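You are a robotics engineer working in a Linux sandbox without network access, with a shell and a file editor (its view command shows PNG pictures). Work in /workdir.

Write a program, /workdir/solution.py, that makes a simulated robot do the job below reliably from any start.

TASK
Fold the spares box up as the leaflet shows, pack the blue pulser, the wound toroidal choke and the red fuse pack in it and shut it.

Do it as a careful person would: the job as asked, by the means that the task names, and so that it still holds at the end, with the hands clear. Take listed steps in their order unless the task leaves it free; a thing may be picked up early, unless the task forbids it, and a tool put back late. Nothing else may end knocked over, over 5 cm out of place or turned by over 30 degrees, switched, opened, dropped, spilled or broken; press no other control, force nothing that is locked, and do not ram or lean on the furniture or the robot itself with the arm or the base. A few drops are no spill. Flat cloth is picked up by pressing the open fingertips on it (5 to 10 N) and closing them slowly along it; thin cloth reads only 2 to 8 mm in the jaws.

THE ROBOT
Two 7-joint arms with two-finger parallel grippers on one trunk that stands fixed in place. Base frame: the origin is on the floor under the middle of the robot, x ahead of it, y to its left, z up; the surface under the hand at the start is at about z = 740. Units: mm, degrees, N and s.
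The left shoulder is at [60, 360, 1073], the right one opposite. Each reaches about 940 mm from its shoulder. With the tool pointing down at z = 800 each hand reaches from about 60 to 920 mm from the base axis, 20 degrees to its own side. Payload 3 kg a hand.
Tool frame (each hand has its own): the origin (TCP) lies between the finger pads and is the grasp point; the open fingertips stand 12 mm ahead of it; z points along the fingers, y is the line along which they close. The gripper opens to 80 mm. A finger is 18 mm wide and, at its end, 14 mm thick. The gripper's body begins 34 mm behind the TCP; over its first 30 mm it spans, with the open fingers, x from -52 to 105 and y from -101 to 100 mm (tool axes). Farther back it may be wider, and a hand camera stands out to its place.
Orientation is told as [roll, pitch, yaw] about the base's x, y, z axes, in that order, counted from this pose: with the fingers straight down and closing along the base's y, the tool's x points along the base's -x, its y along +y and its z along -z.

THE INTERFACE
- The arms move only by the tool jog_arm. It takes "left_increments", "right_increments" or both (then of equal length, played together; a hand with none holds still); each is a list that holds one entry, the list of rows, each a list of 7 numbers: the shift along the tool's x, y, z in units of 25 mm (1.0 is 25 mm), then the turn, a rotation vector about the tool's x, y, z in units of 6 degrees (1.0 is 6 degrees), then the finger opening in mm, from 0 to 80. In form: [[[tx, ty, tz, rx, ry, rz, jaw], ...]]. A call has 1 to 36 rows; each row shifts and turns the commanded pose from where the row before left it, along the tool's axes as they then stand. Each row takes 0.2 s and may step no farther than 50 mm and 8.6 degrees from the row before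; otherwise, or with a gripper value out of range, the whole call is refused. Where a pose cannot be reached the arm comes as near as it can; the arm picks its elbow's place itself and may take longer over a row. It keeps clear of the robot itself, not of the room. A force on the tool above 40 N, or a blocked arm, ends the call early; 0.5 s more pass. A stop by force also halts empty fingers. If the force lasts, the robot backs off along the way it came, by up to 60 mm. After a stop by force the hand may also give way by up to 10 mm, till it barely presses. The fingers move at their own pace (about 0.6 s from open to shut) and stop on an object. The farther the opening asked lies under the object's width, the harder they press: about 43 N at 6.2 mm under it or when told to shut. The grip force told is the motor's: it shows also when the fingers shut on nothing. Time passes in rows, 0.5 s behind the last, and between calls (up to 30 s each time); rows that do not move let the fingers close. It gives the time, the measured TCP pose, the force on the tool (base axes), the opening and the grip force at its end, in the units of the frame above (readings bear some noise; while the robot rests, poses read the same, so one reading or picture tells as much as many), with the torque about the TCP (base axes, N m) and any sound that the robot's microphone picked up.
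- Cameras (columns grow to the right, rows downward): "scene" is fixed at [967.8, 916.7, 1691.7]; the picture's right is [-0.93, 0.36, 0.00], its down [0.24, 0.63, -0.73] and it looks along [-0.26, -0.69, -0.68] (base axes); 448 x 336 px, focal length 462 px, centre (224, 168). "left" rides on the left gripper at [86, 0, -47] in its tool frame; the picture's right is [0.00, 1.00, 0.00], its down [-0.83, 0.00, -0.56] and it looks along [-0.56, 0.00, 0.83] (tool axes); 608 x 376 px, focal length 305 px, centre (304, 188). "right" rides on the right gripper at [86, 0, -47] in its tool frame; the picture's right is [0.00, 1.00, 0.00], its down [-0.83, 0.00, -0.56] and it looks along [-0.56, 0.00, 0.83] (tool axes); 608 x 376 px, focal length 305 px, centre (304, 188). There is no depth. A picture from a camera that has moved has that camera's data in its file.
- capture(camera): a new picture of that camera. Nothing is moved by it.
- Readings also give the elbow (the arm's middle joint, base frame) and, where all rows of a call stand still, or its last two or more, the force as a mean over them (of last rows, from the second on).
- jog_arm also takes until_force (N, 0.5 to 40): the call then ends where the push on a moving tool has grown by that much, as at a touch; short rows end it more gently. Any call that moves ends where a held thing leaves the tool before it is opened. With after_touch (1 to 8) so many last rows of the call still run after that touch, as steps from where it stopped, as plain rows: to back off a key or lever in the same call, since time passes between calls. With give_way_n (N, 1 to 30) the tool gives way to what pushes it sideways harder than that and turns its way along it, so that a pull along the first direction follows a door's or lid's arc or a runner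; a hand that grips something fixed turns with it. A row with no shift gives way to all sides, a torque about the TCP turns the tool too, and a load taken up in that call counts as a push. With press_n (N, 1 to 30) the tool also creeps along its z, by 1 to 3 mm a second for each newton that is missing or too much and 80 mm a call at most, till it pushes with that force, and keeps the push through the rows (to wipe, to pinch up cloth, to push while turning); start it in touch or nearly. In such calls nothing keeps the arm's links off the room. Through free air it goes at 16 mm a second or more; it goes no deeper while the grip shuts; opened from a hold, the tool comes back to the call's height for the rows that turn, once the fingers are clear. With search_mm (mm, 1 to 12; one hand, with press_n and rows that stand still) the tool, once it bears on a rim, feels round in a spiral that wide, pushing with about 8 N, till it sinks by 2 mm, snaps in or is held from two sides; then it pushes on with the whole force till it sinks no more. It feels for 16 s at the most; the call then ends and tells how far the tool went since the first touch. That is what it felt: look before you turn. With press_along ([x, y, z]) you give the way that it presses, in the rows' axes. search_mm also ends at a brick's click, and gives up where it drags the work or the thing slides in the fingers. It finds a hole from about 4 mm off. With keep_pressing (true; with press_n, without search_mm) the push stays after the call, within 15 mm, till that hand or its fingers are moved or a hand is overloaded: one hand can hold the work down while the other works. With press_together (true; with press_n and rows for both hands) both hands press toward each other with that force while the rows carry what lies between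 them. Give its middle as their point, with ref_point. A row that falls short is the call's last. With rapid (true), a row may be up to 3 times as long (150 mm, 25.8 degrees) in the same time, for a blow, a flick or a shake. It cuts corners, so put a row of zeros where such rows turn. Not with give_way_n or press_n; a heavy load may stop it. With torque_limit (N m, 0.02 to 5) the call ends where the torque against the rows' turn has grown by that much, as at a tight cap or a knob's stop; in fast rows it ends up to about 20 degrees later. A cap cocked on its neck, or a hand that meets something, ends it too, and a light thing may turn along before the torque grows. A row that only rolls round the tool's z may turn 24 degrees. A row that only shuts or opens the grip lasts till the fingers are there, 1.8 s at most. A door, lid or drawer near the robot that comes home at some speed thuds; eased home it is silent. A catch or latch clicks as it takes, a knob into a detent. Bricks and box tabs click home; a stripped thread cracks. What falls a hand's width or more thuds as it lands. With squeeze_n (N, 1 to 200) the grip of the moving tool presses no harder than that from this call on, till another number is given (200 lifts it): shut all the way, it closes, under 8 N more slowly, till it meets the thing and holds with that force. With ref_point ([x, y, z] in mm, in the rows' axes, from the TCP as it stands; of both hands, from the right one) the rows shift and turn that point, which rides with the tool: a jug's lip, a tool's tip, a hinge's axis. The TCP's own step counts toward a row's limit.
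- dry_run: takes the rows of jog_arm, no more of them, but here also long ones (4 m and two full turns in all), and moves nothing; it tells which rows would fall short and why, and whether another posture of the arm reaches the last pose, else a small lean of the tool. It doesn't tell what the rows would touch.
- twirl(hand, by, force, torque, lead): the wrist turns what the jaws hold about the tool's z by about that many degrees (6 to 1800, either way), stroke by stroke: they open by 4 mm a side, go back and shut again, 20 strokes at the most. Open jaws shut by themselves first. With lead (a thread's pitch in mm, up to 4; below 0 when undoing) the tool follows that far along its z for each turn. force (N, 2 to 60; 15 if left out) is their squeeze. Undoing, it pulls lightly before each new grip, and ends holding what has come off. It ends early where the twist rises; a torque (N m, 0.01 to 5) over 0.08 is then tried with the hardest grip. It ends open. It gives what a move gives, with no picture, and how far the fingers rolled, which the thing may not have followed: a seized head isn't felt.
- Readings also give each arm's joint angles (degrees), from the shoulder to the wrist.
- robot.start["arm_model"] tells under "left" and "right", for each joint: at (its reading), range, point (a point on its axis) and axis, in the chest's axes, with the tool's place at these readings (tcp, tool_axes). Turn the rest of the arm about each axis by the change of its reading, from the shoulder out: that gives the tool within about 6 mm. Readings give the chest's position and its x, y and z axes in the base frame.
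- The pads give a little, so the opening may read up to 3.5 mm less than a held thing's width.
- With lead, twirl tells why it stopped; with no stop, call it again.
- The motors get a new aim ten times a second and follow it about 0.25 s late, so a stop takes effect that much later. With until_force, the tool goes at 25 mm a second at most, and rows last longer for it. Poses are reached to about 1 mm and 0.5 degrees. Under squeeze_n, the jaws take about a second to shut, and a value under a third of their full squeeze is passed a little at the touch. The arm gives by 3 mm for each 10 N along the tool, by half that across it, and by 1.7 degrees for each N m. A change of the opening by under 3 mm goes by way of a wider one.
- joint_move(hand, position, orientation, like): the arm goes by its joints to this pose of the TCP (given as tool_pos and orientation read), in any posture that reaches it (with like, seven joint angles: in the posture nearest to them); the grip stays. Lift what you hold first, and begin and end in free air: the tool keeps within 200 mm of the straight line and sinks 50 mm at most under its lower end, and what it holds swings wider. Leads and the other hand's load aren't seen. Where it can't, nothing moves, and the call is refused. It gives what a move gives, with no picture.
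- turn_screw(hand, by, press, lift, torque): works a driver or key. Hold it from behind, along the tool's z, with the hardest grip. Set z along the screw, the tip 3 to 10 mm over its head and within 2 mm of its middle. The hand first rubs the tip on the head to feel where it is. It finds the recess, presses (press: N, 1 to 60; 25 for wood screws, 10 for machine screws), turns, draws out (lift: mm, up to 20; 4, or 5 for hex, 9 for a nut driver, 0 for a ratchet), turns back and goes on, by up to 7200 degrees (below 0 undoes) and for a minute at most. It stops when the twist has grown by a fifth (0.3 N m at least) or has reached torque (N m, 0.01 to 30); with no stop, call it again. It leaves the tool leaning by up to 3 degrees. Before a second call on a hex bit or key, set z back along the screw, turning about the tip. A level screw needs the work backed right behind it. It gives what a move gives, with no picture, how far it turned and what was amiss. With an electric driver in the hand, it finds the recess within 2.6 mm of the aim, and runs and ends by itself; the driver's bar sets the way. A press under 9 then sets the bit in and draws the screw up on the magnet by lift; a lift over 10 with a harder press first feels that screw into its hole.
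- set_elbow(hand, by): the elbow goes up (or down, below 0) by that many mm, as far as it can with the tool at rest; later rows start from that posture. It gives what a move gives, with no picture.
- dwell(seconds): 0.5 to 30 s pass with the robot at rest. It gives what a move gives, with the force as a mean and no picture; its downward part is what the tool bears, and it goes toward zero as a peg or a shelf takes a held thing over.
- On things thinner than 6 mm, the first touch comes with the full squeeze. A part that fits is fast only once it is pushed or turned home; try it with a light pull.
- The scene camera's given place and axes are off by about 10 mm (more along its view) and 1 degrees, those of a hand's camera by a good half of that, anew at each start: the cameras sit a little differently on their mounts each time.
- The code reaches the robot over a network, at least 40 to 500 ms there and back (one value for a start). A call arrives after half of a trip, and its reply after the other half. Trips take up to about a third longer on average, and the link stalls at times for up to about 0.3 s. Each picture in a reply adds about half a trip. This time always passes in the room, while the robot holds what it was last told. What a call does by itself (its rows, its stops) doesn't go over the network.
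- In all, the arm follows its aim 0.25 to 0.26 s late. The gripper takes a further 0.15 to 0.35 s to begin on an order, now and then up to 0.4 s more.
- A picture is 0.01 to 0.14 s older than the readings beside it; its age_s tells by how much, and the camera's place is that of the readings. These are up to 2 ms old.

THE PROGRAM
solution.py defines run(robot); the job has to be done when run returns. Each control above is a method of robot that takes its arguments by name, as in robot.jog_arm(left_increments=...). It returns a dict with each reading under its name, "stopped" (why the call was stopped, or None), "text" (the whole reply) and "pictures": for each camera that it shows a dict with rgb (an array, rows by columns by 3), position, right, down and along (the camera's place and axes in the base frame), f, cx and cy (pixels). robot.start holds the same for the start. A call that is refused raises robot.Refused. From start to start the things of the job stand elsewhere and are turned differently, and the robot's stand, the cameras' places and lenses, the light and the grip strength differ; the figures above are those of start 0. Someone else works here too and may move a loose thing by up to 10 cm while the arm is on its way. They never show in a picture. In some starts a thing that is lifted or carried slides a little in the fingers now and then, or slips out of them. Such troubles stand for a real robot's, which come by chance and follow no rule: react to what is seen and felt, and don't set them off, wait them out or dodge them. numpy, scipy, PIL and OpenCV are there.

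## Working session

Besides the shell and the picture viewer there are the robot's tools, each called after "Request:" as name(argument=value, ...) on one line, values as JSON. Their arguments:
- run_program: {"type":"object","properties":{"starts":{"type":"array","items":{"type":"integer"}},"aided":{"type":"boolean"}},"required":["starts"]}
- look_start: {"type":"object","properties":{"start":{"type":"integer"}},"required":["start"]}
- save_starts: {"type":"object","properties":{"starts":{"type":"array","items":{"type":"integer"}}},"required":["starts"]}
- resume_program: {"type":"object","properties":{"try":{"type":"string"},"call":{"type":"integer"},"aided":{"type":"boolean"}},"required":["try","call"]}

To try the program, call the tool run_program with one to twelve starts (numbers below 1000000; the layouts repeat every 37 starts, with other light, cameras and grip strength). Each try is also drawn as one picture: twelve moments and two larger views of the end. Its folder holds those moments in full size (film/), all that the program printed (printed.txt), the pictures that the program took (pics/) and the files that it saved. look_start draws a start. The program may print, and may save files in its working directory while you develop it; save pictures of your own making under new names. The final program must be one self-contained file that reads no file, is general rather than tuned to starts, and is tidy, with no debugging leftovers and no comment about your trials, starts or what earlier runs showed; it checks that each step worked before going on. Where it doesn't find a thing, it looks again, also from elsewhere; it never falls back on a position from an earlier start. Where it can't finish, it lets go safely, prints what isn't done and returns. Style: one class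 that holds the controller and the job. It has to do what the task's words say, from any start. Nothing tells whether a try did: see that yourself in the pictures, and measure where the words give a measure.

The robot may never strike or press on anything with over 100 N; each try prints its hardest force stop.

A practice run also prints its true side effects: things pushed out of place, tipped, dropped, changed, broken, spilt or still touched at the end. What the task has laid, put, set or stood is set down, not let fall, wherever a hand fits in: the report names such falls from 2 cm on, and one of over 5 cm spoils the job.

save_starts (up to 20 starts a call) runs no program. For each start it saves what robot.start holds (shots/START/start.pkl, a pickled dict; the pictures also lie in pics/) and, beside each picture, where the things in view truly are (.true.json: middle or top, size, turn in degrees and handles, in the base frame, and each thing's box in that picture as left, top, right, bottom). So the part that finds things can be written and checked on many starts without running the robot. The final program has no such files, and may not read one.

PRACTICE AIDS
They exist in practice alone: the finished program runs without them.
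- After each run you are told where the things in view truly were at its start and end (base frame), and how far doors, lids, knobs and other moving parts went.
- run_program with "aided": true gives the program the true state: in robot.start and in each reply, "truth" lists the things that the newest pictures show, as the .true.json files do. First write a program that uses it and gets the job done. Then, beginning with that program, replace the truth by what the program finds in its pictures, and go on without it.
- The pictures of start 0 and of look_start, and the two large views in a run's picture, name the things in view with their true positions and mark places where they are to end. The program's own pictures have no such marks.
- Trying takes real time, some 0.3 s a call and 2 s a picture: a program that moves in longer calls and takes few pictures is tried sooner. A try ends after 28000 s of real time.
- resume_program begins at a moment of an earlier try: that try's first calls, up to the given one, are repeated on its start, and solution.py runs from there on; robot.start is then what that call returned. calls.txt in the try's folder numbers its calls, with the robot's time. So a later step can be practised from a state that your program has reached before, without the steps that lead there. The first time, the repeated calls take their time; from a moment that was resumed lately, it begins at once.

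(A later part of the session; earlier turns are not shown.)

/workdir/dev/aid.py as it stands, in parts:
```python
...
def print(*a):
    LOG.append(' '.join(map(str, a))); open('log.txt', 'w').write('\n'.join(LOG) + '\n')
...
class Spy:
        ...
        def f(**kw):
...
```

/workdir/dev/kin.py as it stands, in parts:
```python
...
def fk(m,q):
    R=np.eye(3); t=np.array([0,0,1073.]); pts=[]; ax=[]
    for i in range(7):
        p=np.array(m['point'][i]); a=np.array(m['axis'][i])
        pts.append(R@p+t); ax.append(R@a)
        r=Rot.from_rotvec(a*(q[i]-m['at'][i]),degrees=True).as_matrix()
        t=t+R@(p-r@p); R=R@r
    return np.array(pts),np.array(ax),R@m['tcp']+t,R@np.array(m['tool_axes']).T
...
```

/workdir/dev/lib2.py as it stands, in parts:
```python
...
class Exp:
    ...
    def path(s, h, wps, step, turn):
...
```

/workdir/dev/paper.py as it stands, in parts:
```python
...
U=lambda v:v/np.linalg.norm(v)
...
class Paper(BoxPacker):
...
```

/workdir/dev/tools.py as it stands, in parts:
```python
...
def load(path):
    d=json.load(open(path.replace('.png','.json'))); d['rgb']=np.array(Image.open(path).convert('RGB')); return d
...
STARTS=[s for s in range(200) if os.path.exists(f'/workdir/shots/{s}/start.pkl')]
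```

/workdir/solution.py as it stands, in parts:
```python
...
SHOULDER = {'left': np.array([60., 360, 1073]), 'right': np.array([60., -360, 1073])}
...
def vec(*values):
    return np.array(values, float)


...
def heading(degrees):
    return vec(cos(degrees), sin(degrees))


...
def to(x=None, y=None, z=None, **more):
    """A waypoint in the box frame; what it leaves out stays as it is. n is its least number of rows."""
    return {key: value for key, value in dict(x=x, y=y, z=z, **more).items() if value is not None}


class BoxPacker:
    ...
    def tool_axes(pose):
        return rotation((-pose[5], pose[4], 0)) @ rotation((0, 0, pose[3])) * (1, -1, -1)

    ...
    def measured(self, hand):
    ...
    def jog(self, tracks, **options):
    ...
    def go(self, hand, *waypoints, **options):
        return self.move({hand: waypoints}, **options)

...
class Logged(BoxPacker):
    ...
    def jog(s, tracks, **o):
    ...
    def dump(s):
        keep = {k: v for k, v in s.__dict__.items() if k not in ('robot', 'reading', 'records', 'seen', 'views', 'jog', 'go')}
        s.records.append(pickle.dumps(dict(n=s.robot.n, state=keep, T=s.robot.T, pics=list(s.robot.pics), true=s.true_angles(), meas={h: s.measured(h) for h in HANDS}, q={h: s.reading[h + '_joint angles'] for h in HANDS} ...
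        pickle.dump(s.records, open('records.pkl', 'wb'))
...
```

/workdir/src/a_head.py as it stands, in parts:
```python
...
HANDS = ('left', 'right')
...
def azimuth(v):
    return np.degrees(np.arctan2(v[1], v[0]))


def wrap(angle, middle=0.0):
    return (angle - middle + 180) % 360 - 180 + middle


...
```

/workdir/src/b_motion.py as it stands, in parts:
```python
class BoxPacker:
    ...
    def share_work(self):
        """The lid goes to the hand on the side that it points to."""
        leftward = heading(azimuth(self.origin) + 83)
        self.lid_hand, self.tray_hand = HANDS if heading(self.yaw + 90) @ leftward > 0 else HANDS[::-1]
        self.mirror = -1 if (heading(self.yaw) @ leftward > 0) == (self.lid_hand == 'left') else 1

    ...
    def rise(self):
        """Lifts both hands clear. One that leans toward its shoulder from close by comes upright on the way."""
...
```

```bash
cd /workdir && cat > dev/E <<'P'
#!/usr/bin/env python3
import sys,glob,pickle,numpy as np; sys.path.insert(0,'/workdir/dev')
from kin import *
M=pickle.load(open('/workdir/shots/0/start.pkl','rb'))['arm_model']
d=min(glob.glob(f'/workdir/runs/{sys.argv[1]}*'),key=len); h=sys.argv[2]
name={int(l.split()[0][1:]):l.split()[1][:9] for l in open(d+'/log.txt') if l[0]=='#'}; last=None
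for r in map(pickle.loads,pickle.load(open(d+'/records.pkl','rb'))):
    if int(sys.argv[3])<=r['n']<=int(sys.argv[4]):
        q=np.array(r['q'][h])
        if last is not None and abs(q-last).max()<1: continue
        last=q; p=fk(M[h],q)[0]; u=p[4]-p[0]; n=np.cross([0,0,p[0][1]],u); n/=np.linalg.norm(n)
        print(r['n'],name.get(r['n']),q.round().astype(int),r['meas'][h][:6].round().astype(int),'e',p[3].round().astype(int),'out',round((p[3]-p[0])@n),'L',round(np.linalg.norm(u)))
P
chmod +x dev/E; dev/E 095_start4 right 205 240; echo; dev/E 095_start51 right 215 300 | tail -28; echo; dev/E 095_start58 right 225 250
```

```text
205 pick [  38   44  -22  109   28   32 -109] [ 652 -194  744  286    0    0] e [ 295 -216 1248] out -61 L 544
207 travel [  44   34  -27  116   26   36 -100] [ 631 -194  808  279    0    0] e [ 257 -224 1295] out -64 L 513
208 travel [ 55  25 -34 134  30  28 -76] [ 543 -201  807  253    0    0] e [ 209 -226 1331] out -67 L 430
209 travel [ 68  23 -34 137  30  27 -57] [ 485 -110  807  246    0    0] e [ 172 -204 1337] out -64 L 415
210 travel [ 76  25 -34 134  30  28 -36] [461 -48 808 232   0   0] e [ 154 -183 1331] out -68 L 428
211 travel [ 81  27 -40 134  36  30 -11] [460 -47 808 204   0   0] e [ 142 -171 1326] out -82 L 431
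212 travel [ 84  31 -41 132  43  30   6] [459 -47 789 183   0   0] e [ 138 -150 1310] out -98 L 438
213 travel [ 79  36 -35 130  48  27   2] [459 -48 755 183   0   0] e [ 152 -134 1290] out -97 L 447
215 transfer [ 86  27 -44 134  37  32   9] [460 -50 815 183   0   0] e [ 133 -168 1327] out -91 L 431
217 rise [104   8 -66 134  10  44  28] [462 -47 941 183   0   0] e [ 115 -269 1382] out -35 L 431
221 travel [ 99 -23 -62 138 -24  59  37] [ 432 -105 1001  196    2    2] e [ 146 -436 1379] out 109 L 409
223 travel [ 66 -23 -35 146 -17  60  12] [ 402 -167  998  212    5    5] e [  80 -434 1391] out 75 L 366
230 travel [ 60 -24 -30 149 -17  62   4] [ 389 -186  995  218    6    7] e [  65 -436 1391] out 70 L 353
237 travel [ 54 -25 -25 150 -15  63   0] [ 384 -195  999  220    6    7] e [  50 -432 1391] out 61 L 349

254 travel [ 34  27  -1 123   1  30 -66] [534 -47 807 279   0   0] e [ 240 -239 1317] out -2 L 482
255 travel [ 50  31 -15 121  16  30   4] [538 -45 790 199   0   0] e [ 226 -198 1303] out -36 L 491
256 travel [ 49  36 -14 120  19  27   2] [538 -44 754 198   0   0] e [ 239 -183 1282] out -39 L 498
257 transfer [ 49  37 -14 119  19  26   2] [539 -45 746 198   0   0] e [ 242 -182 1277] out -38 L 499
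258 transfer [ 52  28 -18 122  15  32   5] [538 -45 815 198   0   0] e [ 215 -206 1316] out -37 L 487
260 rise [ 54  13 -21 122   6  46  10] [536 -47 936 198   0   0] e [ 171 -258 1363] out -22 L 489
264 travel [ 53   4 -21 122   0  54  -1] [ 528  -70 1000  213   -1    1] e [ 145 -297 1382] out -8 L 485
265 travel [ 51  -2 -21 130  -7  53 -26] [ 506 -117 1001  240   -1    4] e [ 123 -329 1392] out 4 L 448
266 travel [ 55 -10 -27 138 -15  53 -51] [ 484 -161 1000  268   -3    7] e [ 101 -366 1397] out 24 L 411
268 travel [ 54 -11 -29 145 -21  48 -69] [ 470 -199  962  289   -4   10] e [  99 -375 1397] out 29 L 374
270 travel [ 51  13 -27 148 -12  22 -74] [ 472 -199  817  289   -4   10] e [ 179 -273 1364] out -31 L 360
273 pick [ 50  21 -25 147  -6  15 -77] [ 471 -204  774  289   -4   10] e [ 205 -243 1341] out -47 L 363
274 pick [ 46  27 -21 145  -4  11 -79] [ 477 -209  742  289   -4   10] e [ 229 -230 1320] out -52 L 375
276 travel [ 53  14 -27 147  -8  21 -68] [ 468 -186  812  283   -3    9] e [ 180 -264 1361] out -34 L 362
277 travel [ 63  16 -25 144   3  24 -41] [439 -99 812 256  -2   5] e [ 164 -235 1356] out -35 L 380
278 travel [ 59  28 -18 123  16  31 -40] [493   5 809 250   0   0] e [ 194 -187 1316] out -38 L 481
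279 travel [ 64  28 -22 123  20  32 -13] [491   7 811 220   0   0] e [ 184 -179 1315] out -48 L 482
280 travel [ 70  30 -29 123  26  33  12] [490   7 812 190   0   0] e [ 171 -166 1311] out -63 L 483
281 travel [ 75  31 -33 123  30  34  39] [489   6 812 161   0   0] e [ 161 -157 1308] out -75 L 483
282 travel [ 81  34 -39 122  36  36  65] [489   7 812 131   0   0] e [ 147 -142 1300] out -92 L 487
283 travel [ 82  37 -40 121  42  36  84] [489   7 794 109   0   0] e [ 145 -128 1286] out -103 L 491
284 travel [ 79  41 -36 120  45  33  82] [488   5 758 109   0   0] e [ 157 -115 1266] out -102 L 497
285 transfer [ 79  43 -36 119  47  33  80] [490   6 747 109   0   0] e [ 159 -109 1257] out -105 L 503
286 transfer [ 84  35 -42 122  40  38  85] [490   7 811 109   0   0] e [ 140 -134 1295] out -102 L 490
288 rise [ 96  21 -58 122  24  49  95] [489   7 938 109   0   0] e [ 113 -199 1352] out -80 L 487
292 station [ 73 -17 -41 159 -64  18  71] [397 -93 937 199 -24  -8] e [ 103 -406 1394] out 61 L 296
293 shut_lid [ 92 -24 -60 158 -74  27  77] [397 -93 937 199 -24  -8] e [ 135 -450 1378] out 115 L 304
297 shut_lid [ 93 -24 -61 158 -75  27  77] [399 -95 935 199 -24  -8] e [ 137 -449 1378] out 116 L 305

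226 travel [ 75  41 -30 117  39  32  87] [484  35 753 110   0   0] e [ 168 -117 1263] out -85 L 511
228 transfer [ 79  34 -36 119  32  36  91] [483  35 814 110   0   0] e [ 150 -142 1299] out -83 L 499
230 rise [ 88  20 -47 119  19  48 100] [483  36 938 110   0   0] e [ 125 -202 1352] out -64 L 500
234 station [ 67 -12 -31 158 -57  15  68] [393 -67 938 200 -24  -9] e [ 100 -376 1397] out 36 L 306
235 shut_lid [ -20   37   51  142 -118   31  113] [410 -59 765 200 -24  -9] e [ 301 -378 1292] out 145 L 391
237 shut_lid [ -42   40   72  154 -115   41  108] [360 -78 805 200 -24  -9] e [ 279 -449 1298] out 196 L 325
239 shut_lid [ -35   45   66  143 -111   40   99] [429 -53 802 200 -24  -9] e [ 306 -439 1273] out 196 L 386
241 shut_lid [ -35   45   66  144 -112   40  100] [423 -55 800 200 -24  -9] e [ 304 -440 1274] out 196 L 381
242 shut_lid [ -40   41   71  153 -116   41  108] [364 -77 801 200 -24  -9] e [ 285 -448 1293] out 199 L 329
246 rise [-65  31 105 151 -48  45  58] [363 -75 918 201  -4  -1] e [ 193 -458 1355] out 158 L 340
248 rise [-66  30 105 152 -49  44  58] [365 -76 917 200  -4  -1] e [ 191 -457 1356] out 155 L 339
250 rise [-86  18 127 150 -22  43  39] [366 -76 940 200   0   0] e [ 129 -407 1389] out 80 L 344
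```

```bash
cd /workdir && cat dev/ALL dev/P; cat dev/tools.py | head -30; cat > /tmp/l.py <<'P'
import sys; sys.path.insert(0,'/workdir/dev')
from paper import *
np.set_printoptions(precision=0,suppress=True,linewidth=200)
rows=[]
for n in [n for n in STARTS if n<37 or n==44]:
    s=Paper(n); L=s.T.get('leaflet')
    rel=wrap(s.yaw+90-azimuth(s.origin))
    rows.append((round(L['yaw']/90)%4 if L else -1,rel,f"{n:2d} o{s.origin[:2]} yaw{s.yaw:5.0f} rel{rel:5.0f} lid={s.lid_hand[0]} m{s.mirror:2d} leaf {np.array(L['centre'][:2]) if L else s.leaflet.mean(0)[:2]} {L['yaw'] if L else 0:.0f} parts "+' '.join(str(p[0][:2]) for p in s.parts.values())))
for r in sorted(rows): print(r[2])
P
OMP_NUM_THREADS=1 python3 /tmp/l.py
```

```text
s.look_over(),s.fold_tray(),s.fold_lid(),s.pack(),setattr(s,"stage","shut"),s.shut_lid()
#!/bin/bash
cd /workdir; export OMP_NUM_THREADS=1 OPENBLAS_NUM_THREADS=1
python3 dev/paper.py "$1" 0,1,2,3,4,5,6,8,9,10,11,12,13,14,15,16,17,18 > /tmp/p1 2>&1 &
python3 dev/paper.py "$1" 19,20,21,22,23,24,25,26,27,28,29,30,31,32,33,34,35,36,44 > /tmp/p2 2>&1; wait; cat /tmp/p1 /tmp/p2
import numpy as np, cv2, json, os, pickle
from PIL import Image
def load(path):
    d=json.load(open(path.replace('.png','.json'))); d['rgb']=np.array(Image.open(path).convert('RGB')); return d
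def proj(pic,P):
    d=np.asarray(P,float)-np.array(pic['position'])
    z=d@np.array(pic['along'])
    return np.stack([pic['cx']+pic['f']*(d@np.array(pic['right']))/z, pic['cy']+pic['f']*(d@np.array(pic['down']))/z],-1)
def truths(s):
    T={}
    for c in ['scene','left','right']:
        for t in json.load(open(f'/workdir/shots/{s}/pics/000_{c}.true.json'))['things']: T[t['name'].replace('spares box ','')]=t
    return T
STARTS=[s for s in range(200) if os.path.exists(f'/workdir/shots/{s}/start.pkl')]
30 o[506.  39.] yaw  -77 rel    9 lid=l m 1 leaf [895. -76.] 0 parts [861. 107.] [ 670. -108.] [ 565. -218.]
24 o[611. 152.] yaw  -62 rel   14 lid=l m 1 leaf [975.  -9.] 0 parts [796.  35.] [ 757. -169.] [742. -64.]
18 o[608. 199.] yaw  -48 rel   24 lid=l m 1 leaf [981.  27.] 0 parts [750.  54.] [654. -23.] [ 758. -168.]
12 o[555.  99.] yaw  -55 rel   25 lid=l m 1 leaf [ 833. -158.] 0 parts [818.  70.] [ 602. -198.] [644. -85.]
 6 o[543.  48.] yaw  -58 rel   27 lid=l m 1 leaf [ 860. -188.] 0 parts [872.  63.] [ 612. -147.] [770. -56.]
 0 o[618.  92.] yaw  -38 rel   44 lid=l m 1 leaf [ 898. -138.] 0 parts [853. 108.] [ 607. -269.] [ 693. -104.]
17 o[503.  60.] yaw  -24 rel   59 lid=l m 1 leaf [892. -49.] 0 parts [933. 292.] [752.  45.] [ 605. -214.]
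11 o[593.  61.] yaw  -19 rel   65 lid=l m 1 leaf [ 902. -103.] 0 parts [875. 195.] [ 619. -191.] [805.  23.]
20 o[504. -36.] yaw -112 rel  -18 lid=r m-1 leaf [ 607. -408.] 174 parts [ 821. -183.] [ 586. -227.] [ 439. -223.]
15 o[566. -26.] yaw -110 rel  -17 lid=r m-1 leaf [ 663. -438.] 177 parts [ 828. -262.] [ 616. -241.] [ 471. -243.]
44 o[473.  16.] yaw -102 rel  -14 lid=r m-1 leaf [ 669. -363.] -178 parts [ 887. -150.] [ 600. -209.] [ 378. -232.]
 1 o[553.  31.] yaw  -91 rel   -4 lid=l m 1 leaf [ 589. -381.] 179 parts [ 772. -183.] [ 447. -240.] [ 642. -201.]
19 o[517. -79.] yaw -102 rel   -3 lid=l m 1 leaf [ 541. -489.] -173 parts [ 907. -284.] [ 746. -296.] [ 328. -269.]
10 o[465.  26.] yaw  -86 rel    1 lid=l m 1 leaf [ 517. -382.] 180 parts [ 803. -145.] [ 828. -264.] [ 582. -162.]
 4 o[505. -14.] yaw  -90 rel    2 lid=l m 1 leaf [ 515. -393.] 176 parts [ 556. -195.] [ 652. -195.] [ 365. -227.]
26 o[500.  29.] yaw  -80 rel    7 lid=l m 1 leaf [ 480. -372.] -172 parts [ 779. -253.] [ 560. -166.] [ 380. -193.]
13 o[489.  21.] yaw  -77 rel   11 lid=l m 1 leaf [ 586. -344.] -180 parts [ 872. -201.] [ 572. -197.] [ 324. -141.]
25 o[541. -37.] yaw  -80 rel   14 lid=l m 1 leaf [ 531. -386.] 176 parts [ 769. -202.] [ 679. -194.] [ 263. -281.]
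28 o[538.   7.] yaw  -75 rel   14 lid=l m 1 leaf [ 582. -371.] 177 parts [ 852. -108.] [317. -93.] [ 320. -167.]
21 o[513.  12.] yaw  -72 rel   17 lid=l m 1 leaf [ 537. -390.] -171 parts [ 695. -188.] [ 572. -170.] [ 488. -209.]
23 o[525.   0.] yaw  -70 rel   20 lid=l m 1 leaf [ 670. -408.] 178 parts [ 599. -208.] [836. -74.] [ 513. -249.]
14 o[489. -16.] yaw  -71 rel   21 lid=l m 1 leaf [ 644. -399.] 172 parts [ 856. -173.] [ 654. -154.] [ 476. -209.]
33 o[404.   2.] yaw  -67 rel   23 lid=l m 1 leaf [ 648. -357.] -178 parts [ 835. -155.] [ 612. -149.] [ 521. -192.]
 3 o[572.  82.] yaw  -59 rel   23 lid=l m 1 leaf [ 902. -110.] -135 parts [883.  85.] [775.  -5.] [ 513. -185.]
 5 o[511.   4.] yaw  -66 rel   24 lid=l m 1 leaf [ 627. -397.] -179 parts [ 845. -111.] [ 710. -126.] [ 448. -247.]
22 o[417.   5.] yaw  -65 rel   24 lid=l m 1 leaf [ 508. -371.] 179 parts [ 834. -250.] [ 573. -161.] [ 294. -193.]
31 o[417. -20.] yaw  -66 rel   27 lid=l m 1 leaf [ 547. -369.] -173 parts [ 828. -119.] [ 608. -153.] [ 461. -198.]
16 o[505. -58.] yaw  -69 rel   28 lid=l m 1 leaf [ 511. -423.] -176 parts [ 887. -331.] [ 700. -174.] [ 562. -263.]
 8 o[548.  30.] yaw  -43 rel   44 lid=l m 1 leaf [ 858. -200.] -135 parts [921. 165.] [760. -78.] [ 649. -165.]
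 9 o[583.  85.] yaw  -36 rel   46 lid=l m 1 leaf [ 838. -160.] -136 parts [919. 198.] [712. -49.] [ 579. -192.]
34 o[578.  49.] yaw  -32 rel   53 lid=l m 1 leaf [ 841. -227.] -135 parts [728. -39.] [803.  18.] [ 538. -208.]
29 o[605.  80.] yaw  -15 rel   67 lid=l m 1 leaf [ 833. -201.] -138 parts [843.  30.] [772. -35.] [ 463. -132.]
32 o[547.   3.] yaw  -16 rel   74 lid=l m 1 leaf [ 855. -192.] -135 parts [ 688. -129.] [794. 117.] [ 556. -258.]
35 o[564. -86.] yaw   68 rel  167 lid=l m-1 leaf [ 556. -417.] -176 parts [ 800. -240.] [ 384. -225.] [ 494. -259.]
27 o[665.  41.] yaw   84 rel  170 lid=l m-1 leaf [ 721. -375.] 177 parts [ 840. -138.] [ 603. -203.] [ 481. -178.]
 2 o[456. 159.] yaw  -43 rel   28 lid=l m 1 leaf [823. -22.] -131 parts [899. 335.] [560. -57.] [604.  22.]
36 o[588. 109.] yaw  -45 rel   34 lid=l m 1 leaf [ 880. -204.] -132 parts [876.  23.] [732. -70.] [ 619. -122.]
```

```bash
cd /workdir && cat dev/X; cat > /tmp/x1.py <<'P'
D=[]
def rec(tag):
    r=s.reading; q=np.array(r['right_joint angles']); D.append((tag,q,s.measured('right'),np.array(r['right_elbow']),r['time_s'],r['text'][-200:] if 'reach' in r['text'] else ''))
def reset(pose,q1):
    ax=s.tool_axes(pose); 
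    s.reading=s.robot.r.joint_move(hand='right',position=(pose[:3]-12*ax[:,2]).tolist(),orientation=Rotation.from_matrix(ax*(-1,1,-1)).as_euler('xyz',degrees=True).tolist(),like=[q1,15,0,135,0,28,q1+180-pose[3]])
    s.aim['right']=s.measured('right'); rec('reset')
def mv(pose,tag):
    BoxPacker.jog(s,{'right':[pose]}); rec(tag)
s.go('left',to(500,450,330))
for r,az,side in [(560,200,0),(500,200,0),(450,200,0),(410,200,0),(450,290,0),(450,200,-10),(450,200,10),(450,200,20),(450,200,-20),(410,200,20),(410,200,10),(410,290,0)]:
    d=heading(42); tip=SHOULDER['right'][:2]+r*d
    try: reset(vec(*tip,810,az,0,0,30),42)
    except Exception as e: print(e); continue
    for k in (1,2,3)[:3*bool(side)]: mv(vec(*tip,810,az,*heading(132)*side*k/3,30),(r,az,side,0))
    for l in list(range(0,31,3))+[30,30,24,18,12,6,0]: mv(vec(*tip,810,az,*(heading(132)*side-l*d),30),(r,az,side,l))
pickle.dump(D,open('d.pkl','wb'))
P
dev/X /tmp/x1.py Logged; tail -5 solution.py | cut -c1-200
```

```text
#!/bin/bash
# X file class run call
cd /workdir; f=$1; shift; dev/mk "exec($(python3 -c "print(repr(open('$f').read()))"), dict(globals(), s=s))" "$@"
def run(robot):
    s = Logged(robot)
    try:
        exec("D=[]\ndef rec(tag):\n    r=s.reading; q=np.array(r['right_joint angles']); D.append((tag,q,s.measured('right'),np.array(r['right_elbow']),r['time_s'],r['text'][-200:] if 'reach' in r['te
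    except Exception: print(traceback.format_exc()[-600:])
```

Request:
run_program(starts=[0], aided=true)

```text
start 0: the program ran to its end; ended at 262 s after 247 calls; force stops 0; side effects: none; picture: runs/096_start0/film.png
truly, at the start (base frame, mm): spares box middle [618.0, 92.0, 741.0], turned -38.0 degrees; blue pulser middle [853.0, 108.0, 750.0], turned -40.0 degrees; spares box inside top [619.0, 93.0, 743.0], turned -38.0 degrees; wound toroidal choke middle [607.0, -269.0, 750.0], turned 133.0 degrees; red fuse pack middle [693.0, -104.0, 750.0], turned -79.0 degrees; spares box left back ear middle [599.0, 238.0, 741.0], turned to 0.0 degrees (shut 90.0, open 0.0); spares box back wall middle [682.0, 173.0, 741.0], turned to -0.0 degrees (shut 90.0, open 0.0); spares box left side middle [535.0, 158.0, 741.0], turned to 0.0 degrees (shut 90.0, open 0.0); spares box left lid wing middle [670.0, 311.0, 741.0], turned to 0.0 degrees (shut 90.0, open 0.0); spares box lid middle [743.0, 250.0, 741.0], turned to 0.0 degrees (shut 90.0, open 0.0); spares box right back ear middle [764.0, 107.0, 741.0], turned to 0.0 degrees (shut 90.0, open 0.0); spares box left front ear middle [470.0, 75.0, 741.0], turned to -0.0 degrees (shut 90.0, open 0.0); spares box inner wall middle [520.0, -32.0, 741.0], turned to 0.0 degrees (shut 90.0, open 0.0); spares box right front ear middle [635.0, -56.0, 741.0], turned to -0.0 degrees (shut 90.0, open 0.0); spares box front wall middle [554.0, 11.0, 741.0], turned to -0.0 degrees (shut 90.0, open 0.0); spares box right side middle [701.0, 26.0, 741.0], turned to 0.0 degrees (shut 90.0, open 0.0)
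truly, at the end (base frame, mm): spares box middle [618.0, 92.0, 741.0], turned -38.0 degrees; blue pulser middle [853.0, 108.0, 750.0], turned -40.0 degrees; spares box inside top [619.0, 93.0, 743.0], turned -38.0 degrees; wound toroidal choke middle [607.0, -269.0, 750.0], turned 133.0 degrees; red fuse pack middle [693.0, -104.0, 750.0], turned -79.0 degrees; spares box inner wall middle [520.0, -32.0, 741.0], turned to 0.0 degrees (shut 90.0, open 0.0); spares box wall top middle [537.0, -10.0, 741.0], turned to -0.0 degrees (shut 90.0, open 0.0); spares box left front ear middle [470.0, 75.0, 741.0], turned to -0.0 degrees (shut 90.0, open 0.0); spares box front wall middle [554.0, 11.0, 741.0], turned to -0.0 degrees (shut 90.0, open 0.0); spares box right front ear middle [635.0, -56.0, 741.0], turned to -0.0 degrees (shut 90.0, open 0.0); spares box left side middle [535.0, 158.0, 741.0], turned to 0.0 degrees (shut 90.0, open 0.0); spares box right side middle [701.0, 26.0, 741.0], turned to 0.0 degrees (shut 90.0, open 0.0); spares box left lid wing middle [670.0, 311.0, 741.0], turned to 0.0 degrees (shut 90.0, open 0.0); spares box left back ear middle [599.0, 238.0, 741.0], turned to 0.0 degrees (shut 90.0, open 0.0); spares box back wall middle [682.0, 173.0, 741.0], turned to -0.0 degrees (shut 90.0, open 0.0)
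truly, parts that move: spares box left back ear turns from 90 (shut) to 0 (open) degrees: 0 at the start, 0 to 0 on the way, 0 at the end; spares box back wall turns from 90 (shut) to 0 (open) degrees: -0 at the start, -0 to -0 on the way, -0 at the end; spares box left side turns from 90 (shut) to 0 (open) degrees: 0 at the start, 0 to 0 on the way, 0 at the end; spares box left lid wing turns from 90 (shut) to 0 (open) degrees: 0 at the start, 0 to 0 on the way, 0 at the end; spares box lid turns from 90 (shut) to 0 (open) degrees: 0 at the start, 0 to 0 on the way, 0 at the end; spares box right back ear turns from 90 (shut) to 0 (open) degrees: 0 at the start, 0 to 0 on the way, 0 at the end; spares box left front ear turns from 90 (shut) to 0 (open) degrees: -0 at the start, -0 to -0 on the way, -0 at the end; spares box inner wall turns from 90 (shut) to 0 (open) degrees: 0 at the start, 0 to 0 on the way, 0 at the end
```

```bash
cd /workdir && cat > /tmp/x1v.py <<'P'
import sys,glob,pickle; sys.path.insert(0,'/workdir/dev')
from kin import *
M=pickle.load(open('/workdir/shots/0/start.pkl','rb'))['arm_model']
D=pickle.load(open(sorted(glob.glob('/workdir/runs/*/d.pkl'))[-1],'rb'))
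full=[int(a) for a in sys.argv[1:]]; k=-1
for tag,q,m,e,t,tx in D:
    p=fk(M['right'],q)[0]; u=p[4]-p[0]; n=np.cross([0,0,p[0][1]],u); n/=np.linalg.norm(n); out=round((p[3]-p[0])@n)
    if tag=='reset': k+=1; first=True; print(); continue
    if first: print(k,tag[:3],end=': '); first=False
    if k in full: print(tag[3],q.round().astype(int),out,e.round()[1],tx[-80:])
    else: print(f"{tag[3]}:{out}{'!'*bool(tx)}",end=' ')
P
python3 /tmp/x1v.py 2
```

```text
0 (560, 200, 0): 0:1 3:1 6:1 9:1 12:1 15:1 18:2 21:0 24:1 27:-1 30:-1 30:-1 30:-1 24:0 18:0 12:0 6:0 0:0 
1 (500, 200, 0): 0:1 3:1 6:1 9:1 12:1 15:0 18:-1 21:-1 24:-1 27:-1 30:-1 30:-1 30:-1 24:-1 18:1 12:1 6:-1 0:0 
2 (450, 200, 0): 0 [ 45  13  -3 147   2  20  20] -3 -256.0 
3 [ 45  13  -2 149   2  16  20] -3 -258.0 
6 [ 44  13  -2 151   3  11  19] -2 -256.0 
9 [ 45  13  -2 152   3   6  20] -2 -256.0 
12 [ 44  13  -1 154   4   1  19] -1 -255.0 
15 [ 42  14   1 155   4  -4  19] 1 -254.0 
18 [ 40  14   2 157   4  -9  19] 3 -256.0 
21 [ 40  15   3 158   3 -14  19] 5 -254.0 
24 [ 39  17   3 159   3 -19  19] 6 -251.0 
27 [ 39  18   4 160   2 -25  20] 7 -245.0 
30 [ 39  20   4 160   2 -30  19] 8 -239.0 
30 [ 39  20   4 160   2 -30  19] 8 -239.0 
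30 [ 39  20   4 160   2 -30  19] 8 -239.0 
24 [ 40  17   3 159   3 -20  19] 5 -249.0 
18 [ 41  14   2 157   4  -9  18] 3 -253.0 
12 [ 44  13  -2 154   4   1  18] -2 -256.0 
6 [ 46  13  -3 151   3  10  20] -4 -255.0 
0 [ 46  13  -3 147   2  20  20] -4 -252.0 

3 (410, 200, 0): 0:-14 3:-14 6:-12 9:-8 12:-2 15:8 18:18 21:25 24:37 27:45 30:48 30:48 30:48 24:35 18:17 12:-11 6:-20 0:-23 
4 (450, 290, 0): 0:11 3:10 6:10 9:8 12:5 15:0 18:-7 21:-12 24:-16 27:-19 30:-21 30:-21 30:-21 24:-15 18:-7 12:5 6:16 0:18 
5 (450, 200, -10): 0:1 0:6 0:10 0:9 3:12 6:15 9:21 12:29 15:44 18:71 21:167 24:197 27:207 30:188 30:188 30:188 24:145 18:84 12:36 6:20 0:15 
6 (450, 200, 10): 0:-9 0:-13 0:-17 0:-17 3:-20 6:-23 9:-29 12:-39 15:-57 18:-83 21:-116 24:-158 27:-187 30:-188 30:-188 30:-188 24:-147 18:-83 12:-37 6:-20 0:-14 
7 (450, 200, 20): 0:-10 0:-18 0:-27 0:-27 3:-29 6:-32 9:-35 12:-41 15:-48 18:-54 21:-65 24:-183 27:-208 30:-233 30:-232 30:-232 24:-187 18:-124 12:-78 6:-57 0:-49 
8 (450, 200, -20): 0:4 0:11 0:17 0:16 3:18 6:20 9:24 12:28 15:32 18:35 21:38 24:38 27:37 30:33 30:33 30:33 24:44 18:43 12:34 6:26 0:22 
9 (410, 200, 20): 0:-23 0:-30 0:-38 0:-38 3:-39 6:-43 9:-47 12:-59 15:-71 18:-91 21:-209 24:-246 27:-267 30:-268 30:-268 30:-268 24:-217 18:-142 12:-79 6:-55 0:-47 
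10 (410, 200, 10): 0:-19 0:-23 0:-27 0:-27 3:-29 6:-33 9:-40 12:-53 15:-76 18:-100 21:-126 24:-155 27:-176 30:-105 30:-105 30:-105 24:-87 18:-75 12:-64 6:-57 0:-55 
11 (410, 290, 0): 0:10 3:10 6:9 9:6 12:1 15:-8 18:-15 21:-19 24:-24 27:-28 30:-39 30:-39 30:-39 24:-29 18:-16 12:6 6:15 0:18 
```

```bash
cd /workdir && python3 /tmp/x1v.py 5 6 7 8 | sed -n '/^5 (/,/^9 (/p' | grep -v '^[036] \[\|^$' | cut -c1-70 | head -56; cat > /tmp/x1m.py <<'P'
import sys,glob,pickle; sys.path.insert(0,'/workdir/dev')
from kin import *
np.set_printoptions(precision=3,suppress=True,linewidth=200)
M=pickle.load(open('/workdir/shots/0/start.pkl','rb'))['arm_model']; m=M['right']
D=pickle.load(open('/workdir/runs/096_start0/d.pkl','rb'))
def null(q):
    p,a,t,R=fk(m,q); J=np.r_[np.cross(a,t-p).T/300,a.T]; return np.linalg.svd(J)[2][-1]
A=[];Q=[];N=[]
for a,b in zip(D,D[1:]):
    if b[0]=='reset': continue
    d=b[1]-a[1]
    if 2<abs(d).max()<25: n=null((a[1]+b[1])/2); A.append(n*d); N.append(n); Q.append((a[1]+b[1])/2)
A=np.array(A);N=np.array(N);Q=np.array(Q); print(len(A),'plain',np.percentile(abs(A.sum(1)),[50,90,99]),'terms',np.percentile(abs(A).max(1),[50,90]))
u,sv,vt=np.linalg.svd(A[:,[0,1,2,4,5,6]],full_matrices=False); print(sv,vt[-1]/vt[-1][2])
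P
python3 /tmp/x1m.py
```

```text
5 (450, 200, -10): 0 [ 41  13   1 147   8  20  14] 1 -258.0 
9 [ 27  14  17 150  37  10 -13] 21 -272.0 
12 [ 23  14  22 150  45   6 -20] 29 -271.0 
15 [ 16  16  32 150  56   1 -31] 44 -278.0 
18 [  5  19  44 148  72  -5 -48] 71 -288.0 
21 [-17  36  67 146  78 -23 -63] 167 -350.0 
24 [-22  42  70 150  63 -29 -52] 197 -377.0 
27 [-23  43  69 154  52 -32 -44] 207 -386.0 
30 [-21  39  63 158  33 -32 -26] 188 -374.0 
30 [-21  39  63 158  33 -33 -26] 188 -375.0 
30 [-21  39  63 158  33 -33 -26] 188 -374.0 
24 [-16  31  61 156  41 -21 -27] 145 -344.0 
18 [ -3  20  49 153  48  -7 -27] 84 -305.0 
12 [ 17  14  28 151  40   4 -16] 36 -279.0 
6 (450, 200, 10): 0 [ 50  14  -7 147  -5  20  28] -9 -249.0 
9 [ 64  14 -23 150 -32   9  54] -29 -238.0 
12 [ 69  15 -29 151 -39   4  60] -39 -233.0 
15 [ 77  17 -38 152 -46  -1  67] -57 -222.0 
18 [ 86  20 -48 152 -50  -7  73] -83 -205.0 
21 [ 95  26 -57 153 -48 -14  75] -116 -178.0 
24 [102  33 -64 154 -49 -22  80] -158 -144.0 
27 [106  39 -66 156 -44 -29  79] -187 -124.0 
30 [105  39 -63 158 -33 -33  71] -188 -120.0 
30 [105  39 -63 158 -33 -33  71] -188 -120.0 
30 [105  39 -63 158 -33 -33  71] -188 -120.0 
24 [101  31 -61 156 -41 -21  72] -147 -152.0 
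18 [ 87  20 -48 152 -48  -7  71] -83 -200.0 
12 [ 67  15 -28 151 -41   4  61] -37 -236.0 
7 (450, 200, 20): 0 [ 51  13  -8 146 -13  21  35] -10 -252.0 
9 [ 70  15 -27 147 -50  18  72] -35 -229.0 
12 [ 73  15 -30 148 -58  15  80] -41 -228.0 
15 [ 76  16 -34 147 -67  12  89] -48 -223.0 
18 [ 78  17 -38 147 -77  10  99] -54 -220.0 
21 [ 83  18 -42 146 -90   8 112] -65 -209.0 
24 [114  38 -68 155 -42 -15  80] -183 -130.0 
27 [116  43 -70 156 -39 -20  81] -208 -113.0 
30 [118  49 -71 156 -38 -26  84] -233 -99.0 
30 [119  49 -71 157 -38 -26  84] -232 -99.0 
30 [119  49 -71 157 -38 -26  84] -232 -99.0 
24 [114  38 -69 154 -44 -15  82] -187 -130.0 
18 [105  27 -61 152 -48  -2  78] -124 -169.0 
12 [ 93  19 -49 150 -43   9  70] -78 -201.0 
8 (450, 200, -20): 0 [ 38  14   3 146  16  21   7] 4 -260.0 
9 [ 22  14  19 146  54  19 -31] 24 -275.0 
12 [ 20  14  22 147  62  17 -39] 28 -277.0 
15 [ 19  15  24 147  72  14 -48] 32 -280.0 
18 [ 17  15  26 146  81  13 -57] 35 -282.0 
21 [ 16  15  28 146  92  12 -69] 38 -280.0 
24 [ 16  16  28 145 104  13 -80] 38 -282.0 
27 [ 16  16  27 144 112  14 -89] 37 -282.0 
30 [ 17  15  25 144 120  16 -98] 33 -281.0 
30 [ 17  15  25 144 120  16 -98] 33 -281.0 
30 [ 17  15  25 144 120  16 -98] 33 -281.0 
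24 [ 12  16  31 145 103  12 -80] 44 -284.0 
18 [ 12  16  31 146  81  12 -58] 43 -284.0 
12 [ 16  15  26 147  61  16 -38] 34 -282.0 
195 plain [ 0.18   3.329 15.066] terms [1.971 5.129]
[60.907 21.863 15.734 12.214  5.831  2.007] [-0.705  3.898  1.     0.375 -4.73  -0.736]
```

```bash
cd /workdir && dev/E 095_start53 right 70 112 | cut -c1-120; echo; dev/G 095_start53 96 106 200; echo; dev/E 095_start70 right 100 150 | cut -c1-120 | tail -32
```

```text
70 rise [ 36   0  -2 152   0  28  13] [ 410 -123  870  201    0    0] e [ 127 -315 1389] out 0 L 335
73 station [ 38 -11   2 165   0  26  19] [ 328 -132  871  201    0    0] e [  75 -344 1399] out -2 L 264
74 hold_and_ [ 40  19  -1 161  -7   0  24] [ 329 -133  742  201    0    0] e [ 201 -245 1344] out -2 L 287
78 bear_on [ 38  20   0 159  -6   1  23] [ 337 -128  740  202    0    0] e [ 205 -245 1342] out 0 L 297
81 lift_edge [ 34  14   4 156  -5  11  20] [ 369 -116  780  202    0    0] e [ 186 -270 1361] out 5 L 315
82 lift_edge [ 38  19   0 160  -7   1  24] [ 333 -130  744  202    0    0] e [ 202 -249 1346] out 1 L 291
83 curl_fron [ 32  10   5 157  -4  13  20] [ 366 -119  797  202    0    0] e [ 169 -283 1371] out 5 L 306
84 rise [ 31  -5   8 158   2  27  16] [ 365 -116  872  202    0    0] e [  99 -323 1395] out -4 L 303
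87 station [ 38  -2   0 154   0  28 -75] [ 390 -111  870  292    0    0] e [ 119 -315 1391] out 0 L 326
88 hold_and_ [ 37  19   0 151  -1  10 -74] [ 391 -109  762  291    0    0] e [ 205 -251 1345] out 0 L 341
89 raise_fro [ 36   5   0 150   0  25 -75] [ 410 -104  849  292    0    0] e [ 147 -296 1381] out 0 L 345
90 rise [ 36   1   0 150   0  28 -75] [ 411 -103  870  292    0    0] e [ 133 -307 1387] out 0 L 347
93 station [ 27 -10   9 170 -25   5 -51] [ 345 -129  870  291  -14   -5] e [  77 -337 1398] out -9 L 233
94 hold_and_ [   0   14   26  154 -105    8   17] [ 344 -127  789  291  -14   -5] e [ 210 -324 1361] out 35 L 326
96 roll_fron [  4  29  21 136 -94  10   2] [455 -84 761 291 -16  -6] e [ 280 -315 1310] out 52 L 421
98 roll_fron [ -4  32  30 138 -63  17 -29] [448 -87 751 292  -6  -2] e [ 290 -335 1304] out 80 L 412
99 roll_fron [-10  35  37 136 -52  25 -40] [447 -86 750 292   1   0] e [ 299 -350 1296] out 101 L 422
103 roll_fron [ -8  34  36 135 -52  24 -40] [452 -84 750 292   0  -1] e [ 299 -346 1296] out 98 L 424
107 rise [-28  17  60 140 -26  34 -58] [453 -83 868 292   0  -1] e [ 210 -358 1363] out 75 L 398
110 station [ -5 -13  58 169  33   5 -91] [ 344 -126  867  291  -14   -5] e [  39 -288 1391] out -62 L 239
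112 hold_and_ [-100  -16  139  168  -20  -15  -50] [ 342 -127  789  291  -14   -5] e [ 139 -227 1361] out -61 L 249

#96 roll_front t253 B[-0.2 -70.1 20.8] F[2 -1 24] w40 | box=[0 -7]1t0 LF=89 LB=78 RB=77 FW=82 WT=4 IW=124
#97 roll_front t255 B[-0.3 -69.7 19.1] F[-1 11 20] w38 | RF=90 FW=84 IW=127
#98 roll_front t257 B[-0.2 -77. 11.2] F[1 2 7] w28 | box=[-1 -11]1t0 LS=92 RB=71 FW=90 IW=143
#99 roll_front t258 B[-0.7 -78.2 9.7] F[-2 -4 1] w22 | box=[-1 -8]1t0 RB=73 WT=20 IW=137
#100 roll_front t260 A[-21.5 114.4 79.8] F[-1 0 0] w61 | box=[-1 -5]1t3 WT=27 IW=135
#101 roll_front t261 B[-0.6 -76.7 9.3] F[2 -7 18] w20 | box=[-1 -4]1t5 WT=32 IW=133
#102 roll_front t263 B[-1.2 -72.8 9.9] F[0 1 1] w23 | box=[-1 -4]1t0 WT=25 // stopped in row 9 (right hand): t
#103 roll_front t265 B[-1.2 -73.2 9.9] F[-1 1 2] w23 A[-20.1 114.4 80.] F[0 1 1] w61 | LS=90 // stopped in row 6 (right hand): t
#104 roll_front t266 B[-1.3 -72.9 9.8] F[1 -1 5] w23 A[-21.1 114. 79.] F[-1 0 0] w61 | // stopped in row 5 (right hand): t
locking the inner wall: a hand was stopped
#105 let_go t268 A[-21.1 113.8 79.1] F[0 1 0] w70 | 
#106 let_go t271 B[-1.7 -73.2 10.5] F[2 -3 6] w70 | WT=19 IW=90

100 roll_fron [ -91  -38  129  127 -124  -31   64] [344 -36 796 294  -7  -3] e [ 128 -127 1292] out -129 L 464
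101 bear_on [ -92  -38  130  127 -123  -31   62] [346 -35 790 294  -7  -4] e [ 131 -126 1289] out -129 L 464
103 rise [ -96  -22  140  124 -159  -33   96] [335 -41 870 294  -7  -3] e [ 131 -188 1342] out -64 L 478
106 station [ -98  -23  144  123 -162  -33  100] [334 -34 870 294  -7  -3] e [ 133 -185 1339] out -60 L 485
109 slide_tra [  76   31  -28  133 -141  -19   81] [275 -61 756 294  -4  -2] e [ 153 -153 1307] out -69 L 434
110 rise [ 105   21  -58  135 -149  -32   90] [268 -64 862 294  -4  -2] e [  87 -191 1351] out -88 L 424
113 station [  81   20  -36  127 -162  -33  119] [317 -57 866 273  -5  -2] e [ 134 -197 1347] out -55 L 464
119 station [  80   21  -36  126 -160  -33  119] [325 -57 865 270  -4  -3] e [ 139 -197 1345] out -57 L 466
125 station [  79   21  -36  126 -158  -33  120] [332 -59 862 267  -5  -3] e [ 143 -196 1343] out -59 L 468
```

```bash
cd /workdir && which gcc cc; cat > dev/fake.py <<'P'
"""Paper run with a pseudo-inverse model of the arms: elbow y, joint ends, flips."""
import sys; sys.path.insert(0,'/workdir/dev')
from paper import *
MM=pickle.load(open('/workdir/shots/0/start.pkl','rb'))['arm_model']
MM={h:{k:np.array(v,float) for k,v in MM[h].items() if k in('at','range','point','axis','tcp','tool_axes')} for h in HANDS}
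def FK(h,q):
    m=MM[h]; R=np.eye(3); t=vec(0,0,1073); P=np.empty((7,3)); A=np.empty((7,3)); rv=m['axis']*np.radians(q-m['at'])[:,None]
    for i in range(7):
        p=m['point'][i]; P[i]=R@p+t; A[i]=R@m['axis'][i]; R=R@cv2.Rodrigues(rv[i])[0]; t=P[i]-R@p
    return P,A,R@m['tcp']+t,R@m['tool_axes'].T
def jac(P,A,t):
    d=t-P; return np.r_[(A[:,[1,2,0]]*d[:,[2,0,1]]-A[:,[2,0,1]]*d[:,[1,2,0]]).T/300,A.T]
def IK(h,q,pos,R,it=40):
    rg=MM[h]['range']; q=q.copy()
    for _ in range(it):
        P,A,t,Rn=FK(h,q); e=np.r_[(pos-t)/300,cv2.Rodrigues(R@Rn.T)[0].ravel()]
        if abs(e).max()<2e-3: break
        J=jac(P,A,t); d=J.T@np.linalg.solve(J@J.T+2e-3*np.eye(6),e)
        blk=((q<=rg[:,0])&(d<0))|((q>=rg[:,1])&(d>0))
        if blk.any(): J[:,blk]=0; d=J.T@np.linalg.solve(J@J.T+2e-3*np.eye(6),e)
        d=np.degrees(d); q=np.clip(q+d*min(1,12/(abs(d).max()+1e-9)),*rg.T)
    return q,abs(e).max()
class Fake:
    class Refused(Exception): pass
    def __init__(r,s,start): r.s=s; r.start=start; r.q={h:vec(*start[h+'_joint angles']) for h in HANDS}; r.count={'j':0,'e':0}
    def read(r):
        o=dict(r.s.reading)
        for h in HANDS:
            p=r.s.aim[h]; ax=r.s.tool_axes(p)
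            o.update({h+'_joint angles':r.q[h].copy(),h+'_elbow':FK(h,r.q[h])[0][3],h+'_tool_pos':p[:3]-12*ax[:,2],h+'_orientation':Rotation.from_matrix(ax*(-1,1,-1)).as_euler('xyz',degrees=True)})
        return o
    def joint_move(r,hand,position,orientation,like):
        R=Rotation.from_euler('xyz',orientation,degrees=True).as_matrix()*(-1,1,-1)
        q,e=IK(hand,np.clip(vec(*like),*MM[hand]['range'].T),vec(*position),R)
        if e>.01: r.s.flag(hand,'ref',1); raise r.Refused()
        r.s.flag(hand,'jm',max(np.linalg.norm(FK(hand,a)[2]-position) for a in np.linspace(q,r.q[hand],5)),25)
        r.q[hand]=q; r.count['j']+=1; r.s.trace(hand,'jm'); return r.read()
    def set_elbow(r,hand,by):
        q=r.q[hand]; P,A,t,R=FK(hand,q); z0=P[3,2]; r.count['e']+=1
        for _ in range(60):
            P,A,_,_=FK(hand,q); n=np.linalg.svd(jac(P,A,t))[2][-1]; g=np.cross(A[:3],P[3]-P[:3])[:,2]@n[:3]
            q2,e=IK(hand,np.clip(q+4*n*np.sign(g*by),*MM[hand]['range'].T),t,R); z=FK(hand,q2)[0][3,2]
            if e>.01 or (z-P[3,2])*np.sign(by)<.05 or abs(z-z0)>abs(by): break
            q=q2
        r.q[hand]=q; r.s.trace(hand,'se'); return r.read()
class Arms(Paper):
    travel=BoxPacker.travel
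    if hasattr(BoxPacker,'untwist'): untwist=BoxPacker.untwist
    if hasattr(BoxPacker,'square_arm'): square_arm=BoxPacker.square_arm
    def __init__(s,n,seed=0):
        super().__init__(n); s.robot=Fake(s,s.robot.start); s.res={}; s.show=None
        if seed:
            g=np.random.default_rng(seed*100+n); d=vec(g.uniform(-35,35),g.uniform(-5,35),0); s.origin=s.first_origin=s.origin+d; s.yaw+=g.uniform(-6,6); s.share_work()
    def flag(s,h,k,v,least=0):
        key=(s.stage,h[0].upper()+k)
        if v>least: s.res[key]=max(v,s.res.get(key,0))
    def trace(s,h,w):
        if s.show and s.stage in s.show[1:] and h[0]==s.show[0]: print(' ',s.stage,w,s.robot.q[h].round().astype(int),s.aim[h][:6].round().astype(int),round(FK(h,s.robot.q[h])[0][3,1]))
    def jog(s,tracks,**o):
        for h,ps in tracks.items():
            last=s.aim[h]
            for p in ps:
                if abs(p-last)[:6].max()<.01: continue
                last=p; ax=s.tool_axes(p); q0=s.robot.q[h]; q,e=IK(h,q0,p[:3]-12*ax[:,2],ax); s.robot.q[h]=q
                s.flag(h,'miss',e*300,6); s.flag(h,'jump',abs(q-q0).max(),35)
                P=FK(h,q)[0]; u=P[4]-P[0]; s.flag(h,'in',-(P[3]-P[0])@U(np.cross([0,0,P[0,1]],u)),130)
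                if h=='right': s.flag(h,'y',-P[3,1],392)
                for j in np.flatnonzero(abs(q[:,None]-MM[h]['range']).min(1)<1): s.flag(h,'end',j+1)
        t=super().jog(tracks,**o); s.reading=s.robot.read()
        for h in tracks: s.trace(h,[f.name for f in __import__('traceback').extract_stack() if f.name not in('jog','move','go')][-1][:8] if s.show else '')
        return t
if __name__=='__main__':
  for a in sys.argv[1].split(','):
    n,_,seed=a.partition('.'); s=Arms(int(n),int(seed or 0)); s.show=sys.argv[2:]
    try: eval(open('/workdir/dev/ALL').read()); s.rise()
    except RuntimeError as e: print(e)
    o={}
    for (st,k),v in s.res.items(): o.setdefault(st,[]).append(f'{k}{v:.0f}')
    print(a,int(s.yaw),s.origin[:2].round().astype(int),*s.robot.count.values(),' '.join(st+':'+','.join(v) for st,v in o.items()),flush=True)
P
cat > dev/F <<'P'
#!/bin/bash
cd /workdir; export OMP_NUM_THREADS=1 OPENBLAS_NUM_THREADS=1
L=${1:-1,4,5,10,13,14,15,16,19,20,21,22,23,25,26,27,28,31,33,35,44}
python3 dev/fake.py $(echo $L | tr , '\n' | awk 'NR%2' | paste -sd,) > /tmp/f1 2>&1 &
python3 dev/fake.py $(echo $L | tr , '\n' | awk 'NR%2==0' | paste -sd,) > /tmp/f2 2>&1; wait; cat /tmp/f1 /tmp/f2 | sort -n
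P
chmod +x dev/F; cp -r src /tmp/src_095; time dev/F 4,14,21,26,23,33,16,28
```

```text
4 -90 [410 -14] 0 11 LBE:Rend7 RBE:Rend7 LW:Ry392 packr:Ry418,Rend7 shut:Rend2,Rin312,Rmiss14
14 -71 [484 -18] 1 5 RBE:Rjump49 shut:Ry470,Rjump53,Rend7
16 -69 [477 -69] 2 7 LBE:Rjump55 RBE:Rjump62 FWlo:Rjump76,Rend3,Rmiss15 slidb:Rjm56 shut:Ry453,Rend7,Rjump87
21 -72 [484   3] 1 8 LBE:Rend7,Rjump37 RBE:Rjump36 FWlo:Rjump37,Rend3 slidb:Rjm132 shut:Rend7,Rjump42,Ry449
23 -70 [487 -14] 1 6 LBE:Rend7,Rjump44 RBE:Rjump35 FWlo:Rend3 slidb:Rjm139 shut:Rend7,Ry397,Rjump88
26 -80 [461  22] 0 5 LBE:Rend7 RBE:Rend7 packr:Ry398 shut:Rend7,Rjump42,Rin204
28 -75 [466 -12] 0 6 packw:Ry419 packr:Ry452 shut:Rjump51,Rend7,Ry493
33 -67 [418   8] 1 13 start:Ry409 RFE:Rjump46 LBE:Rend7,Ry409 RBE:Ry404,Rin210,Rend6 FWli:Rend3 FWra:Ry444,Rend3 FWlo:Rend3,Rmiss10,Rjump68 shut:Rjump51,Rend7,Ry499which: no gcc in (/usr/local/sbin:/usr/local/bin:/usr/sbin:/usr/bin:/sbin:/bin)
which: no cc in (/usr/local/sbin:/usr/local/bin:/usr/sbin:/usr/bin:/sbin:/bin)

real	0m19.779s
user	0m37.878s
sys	0m0.120s
```

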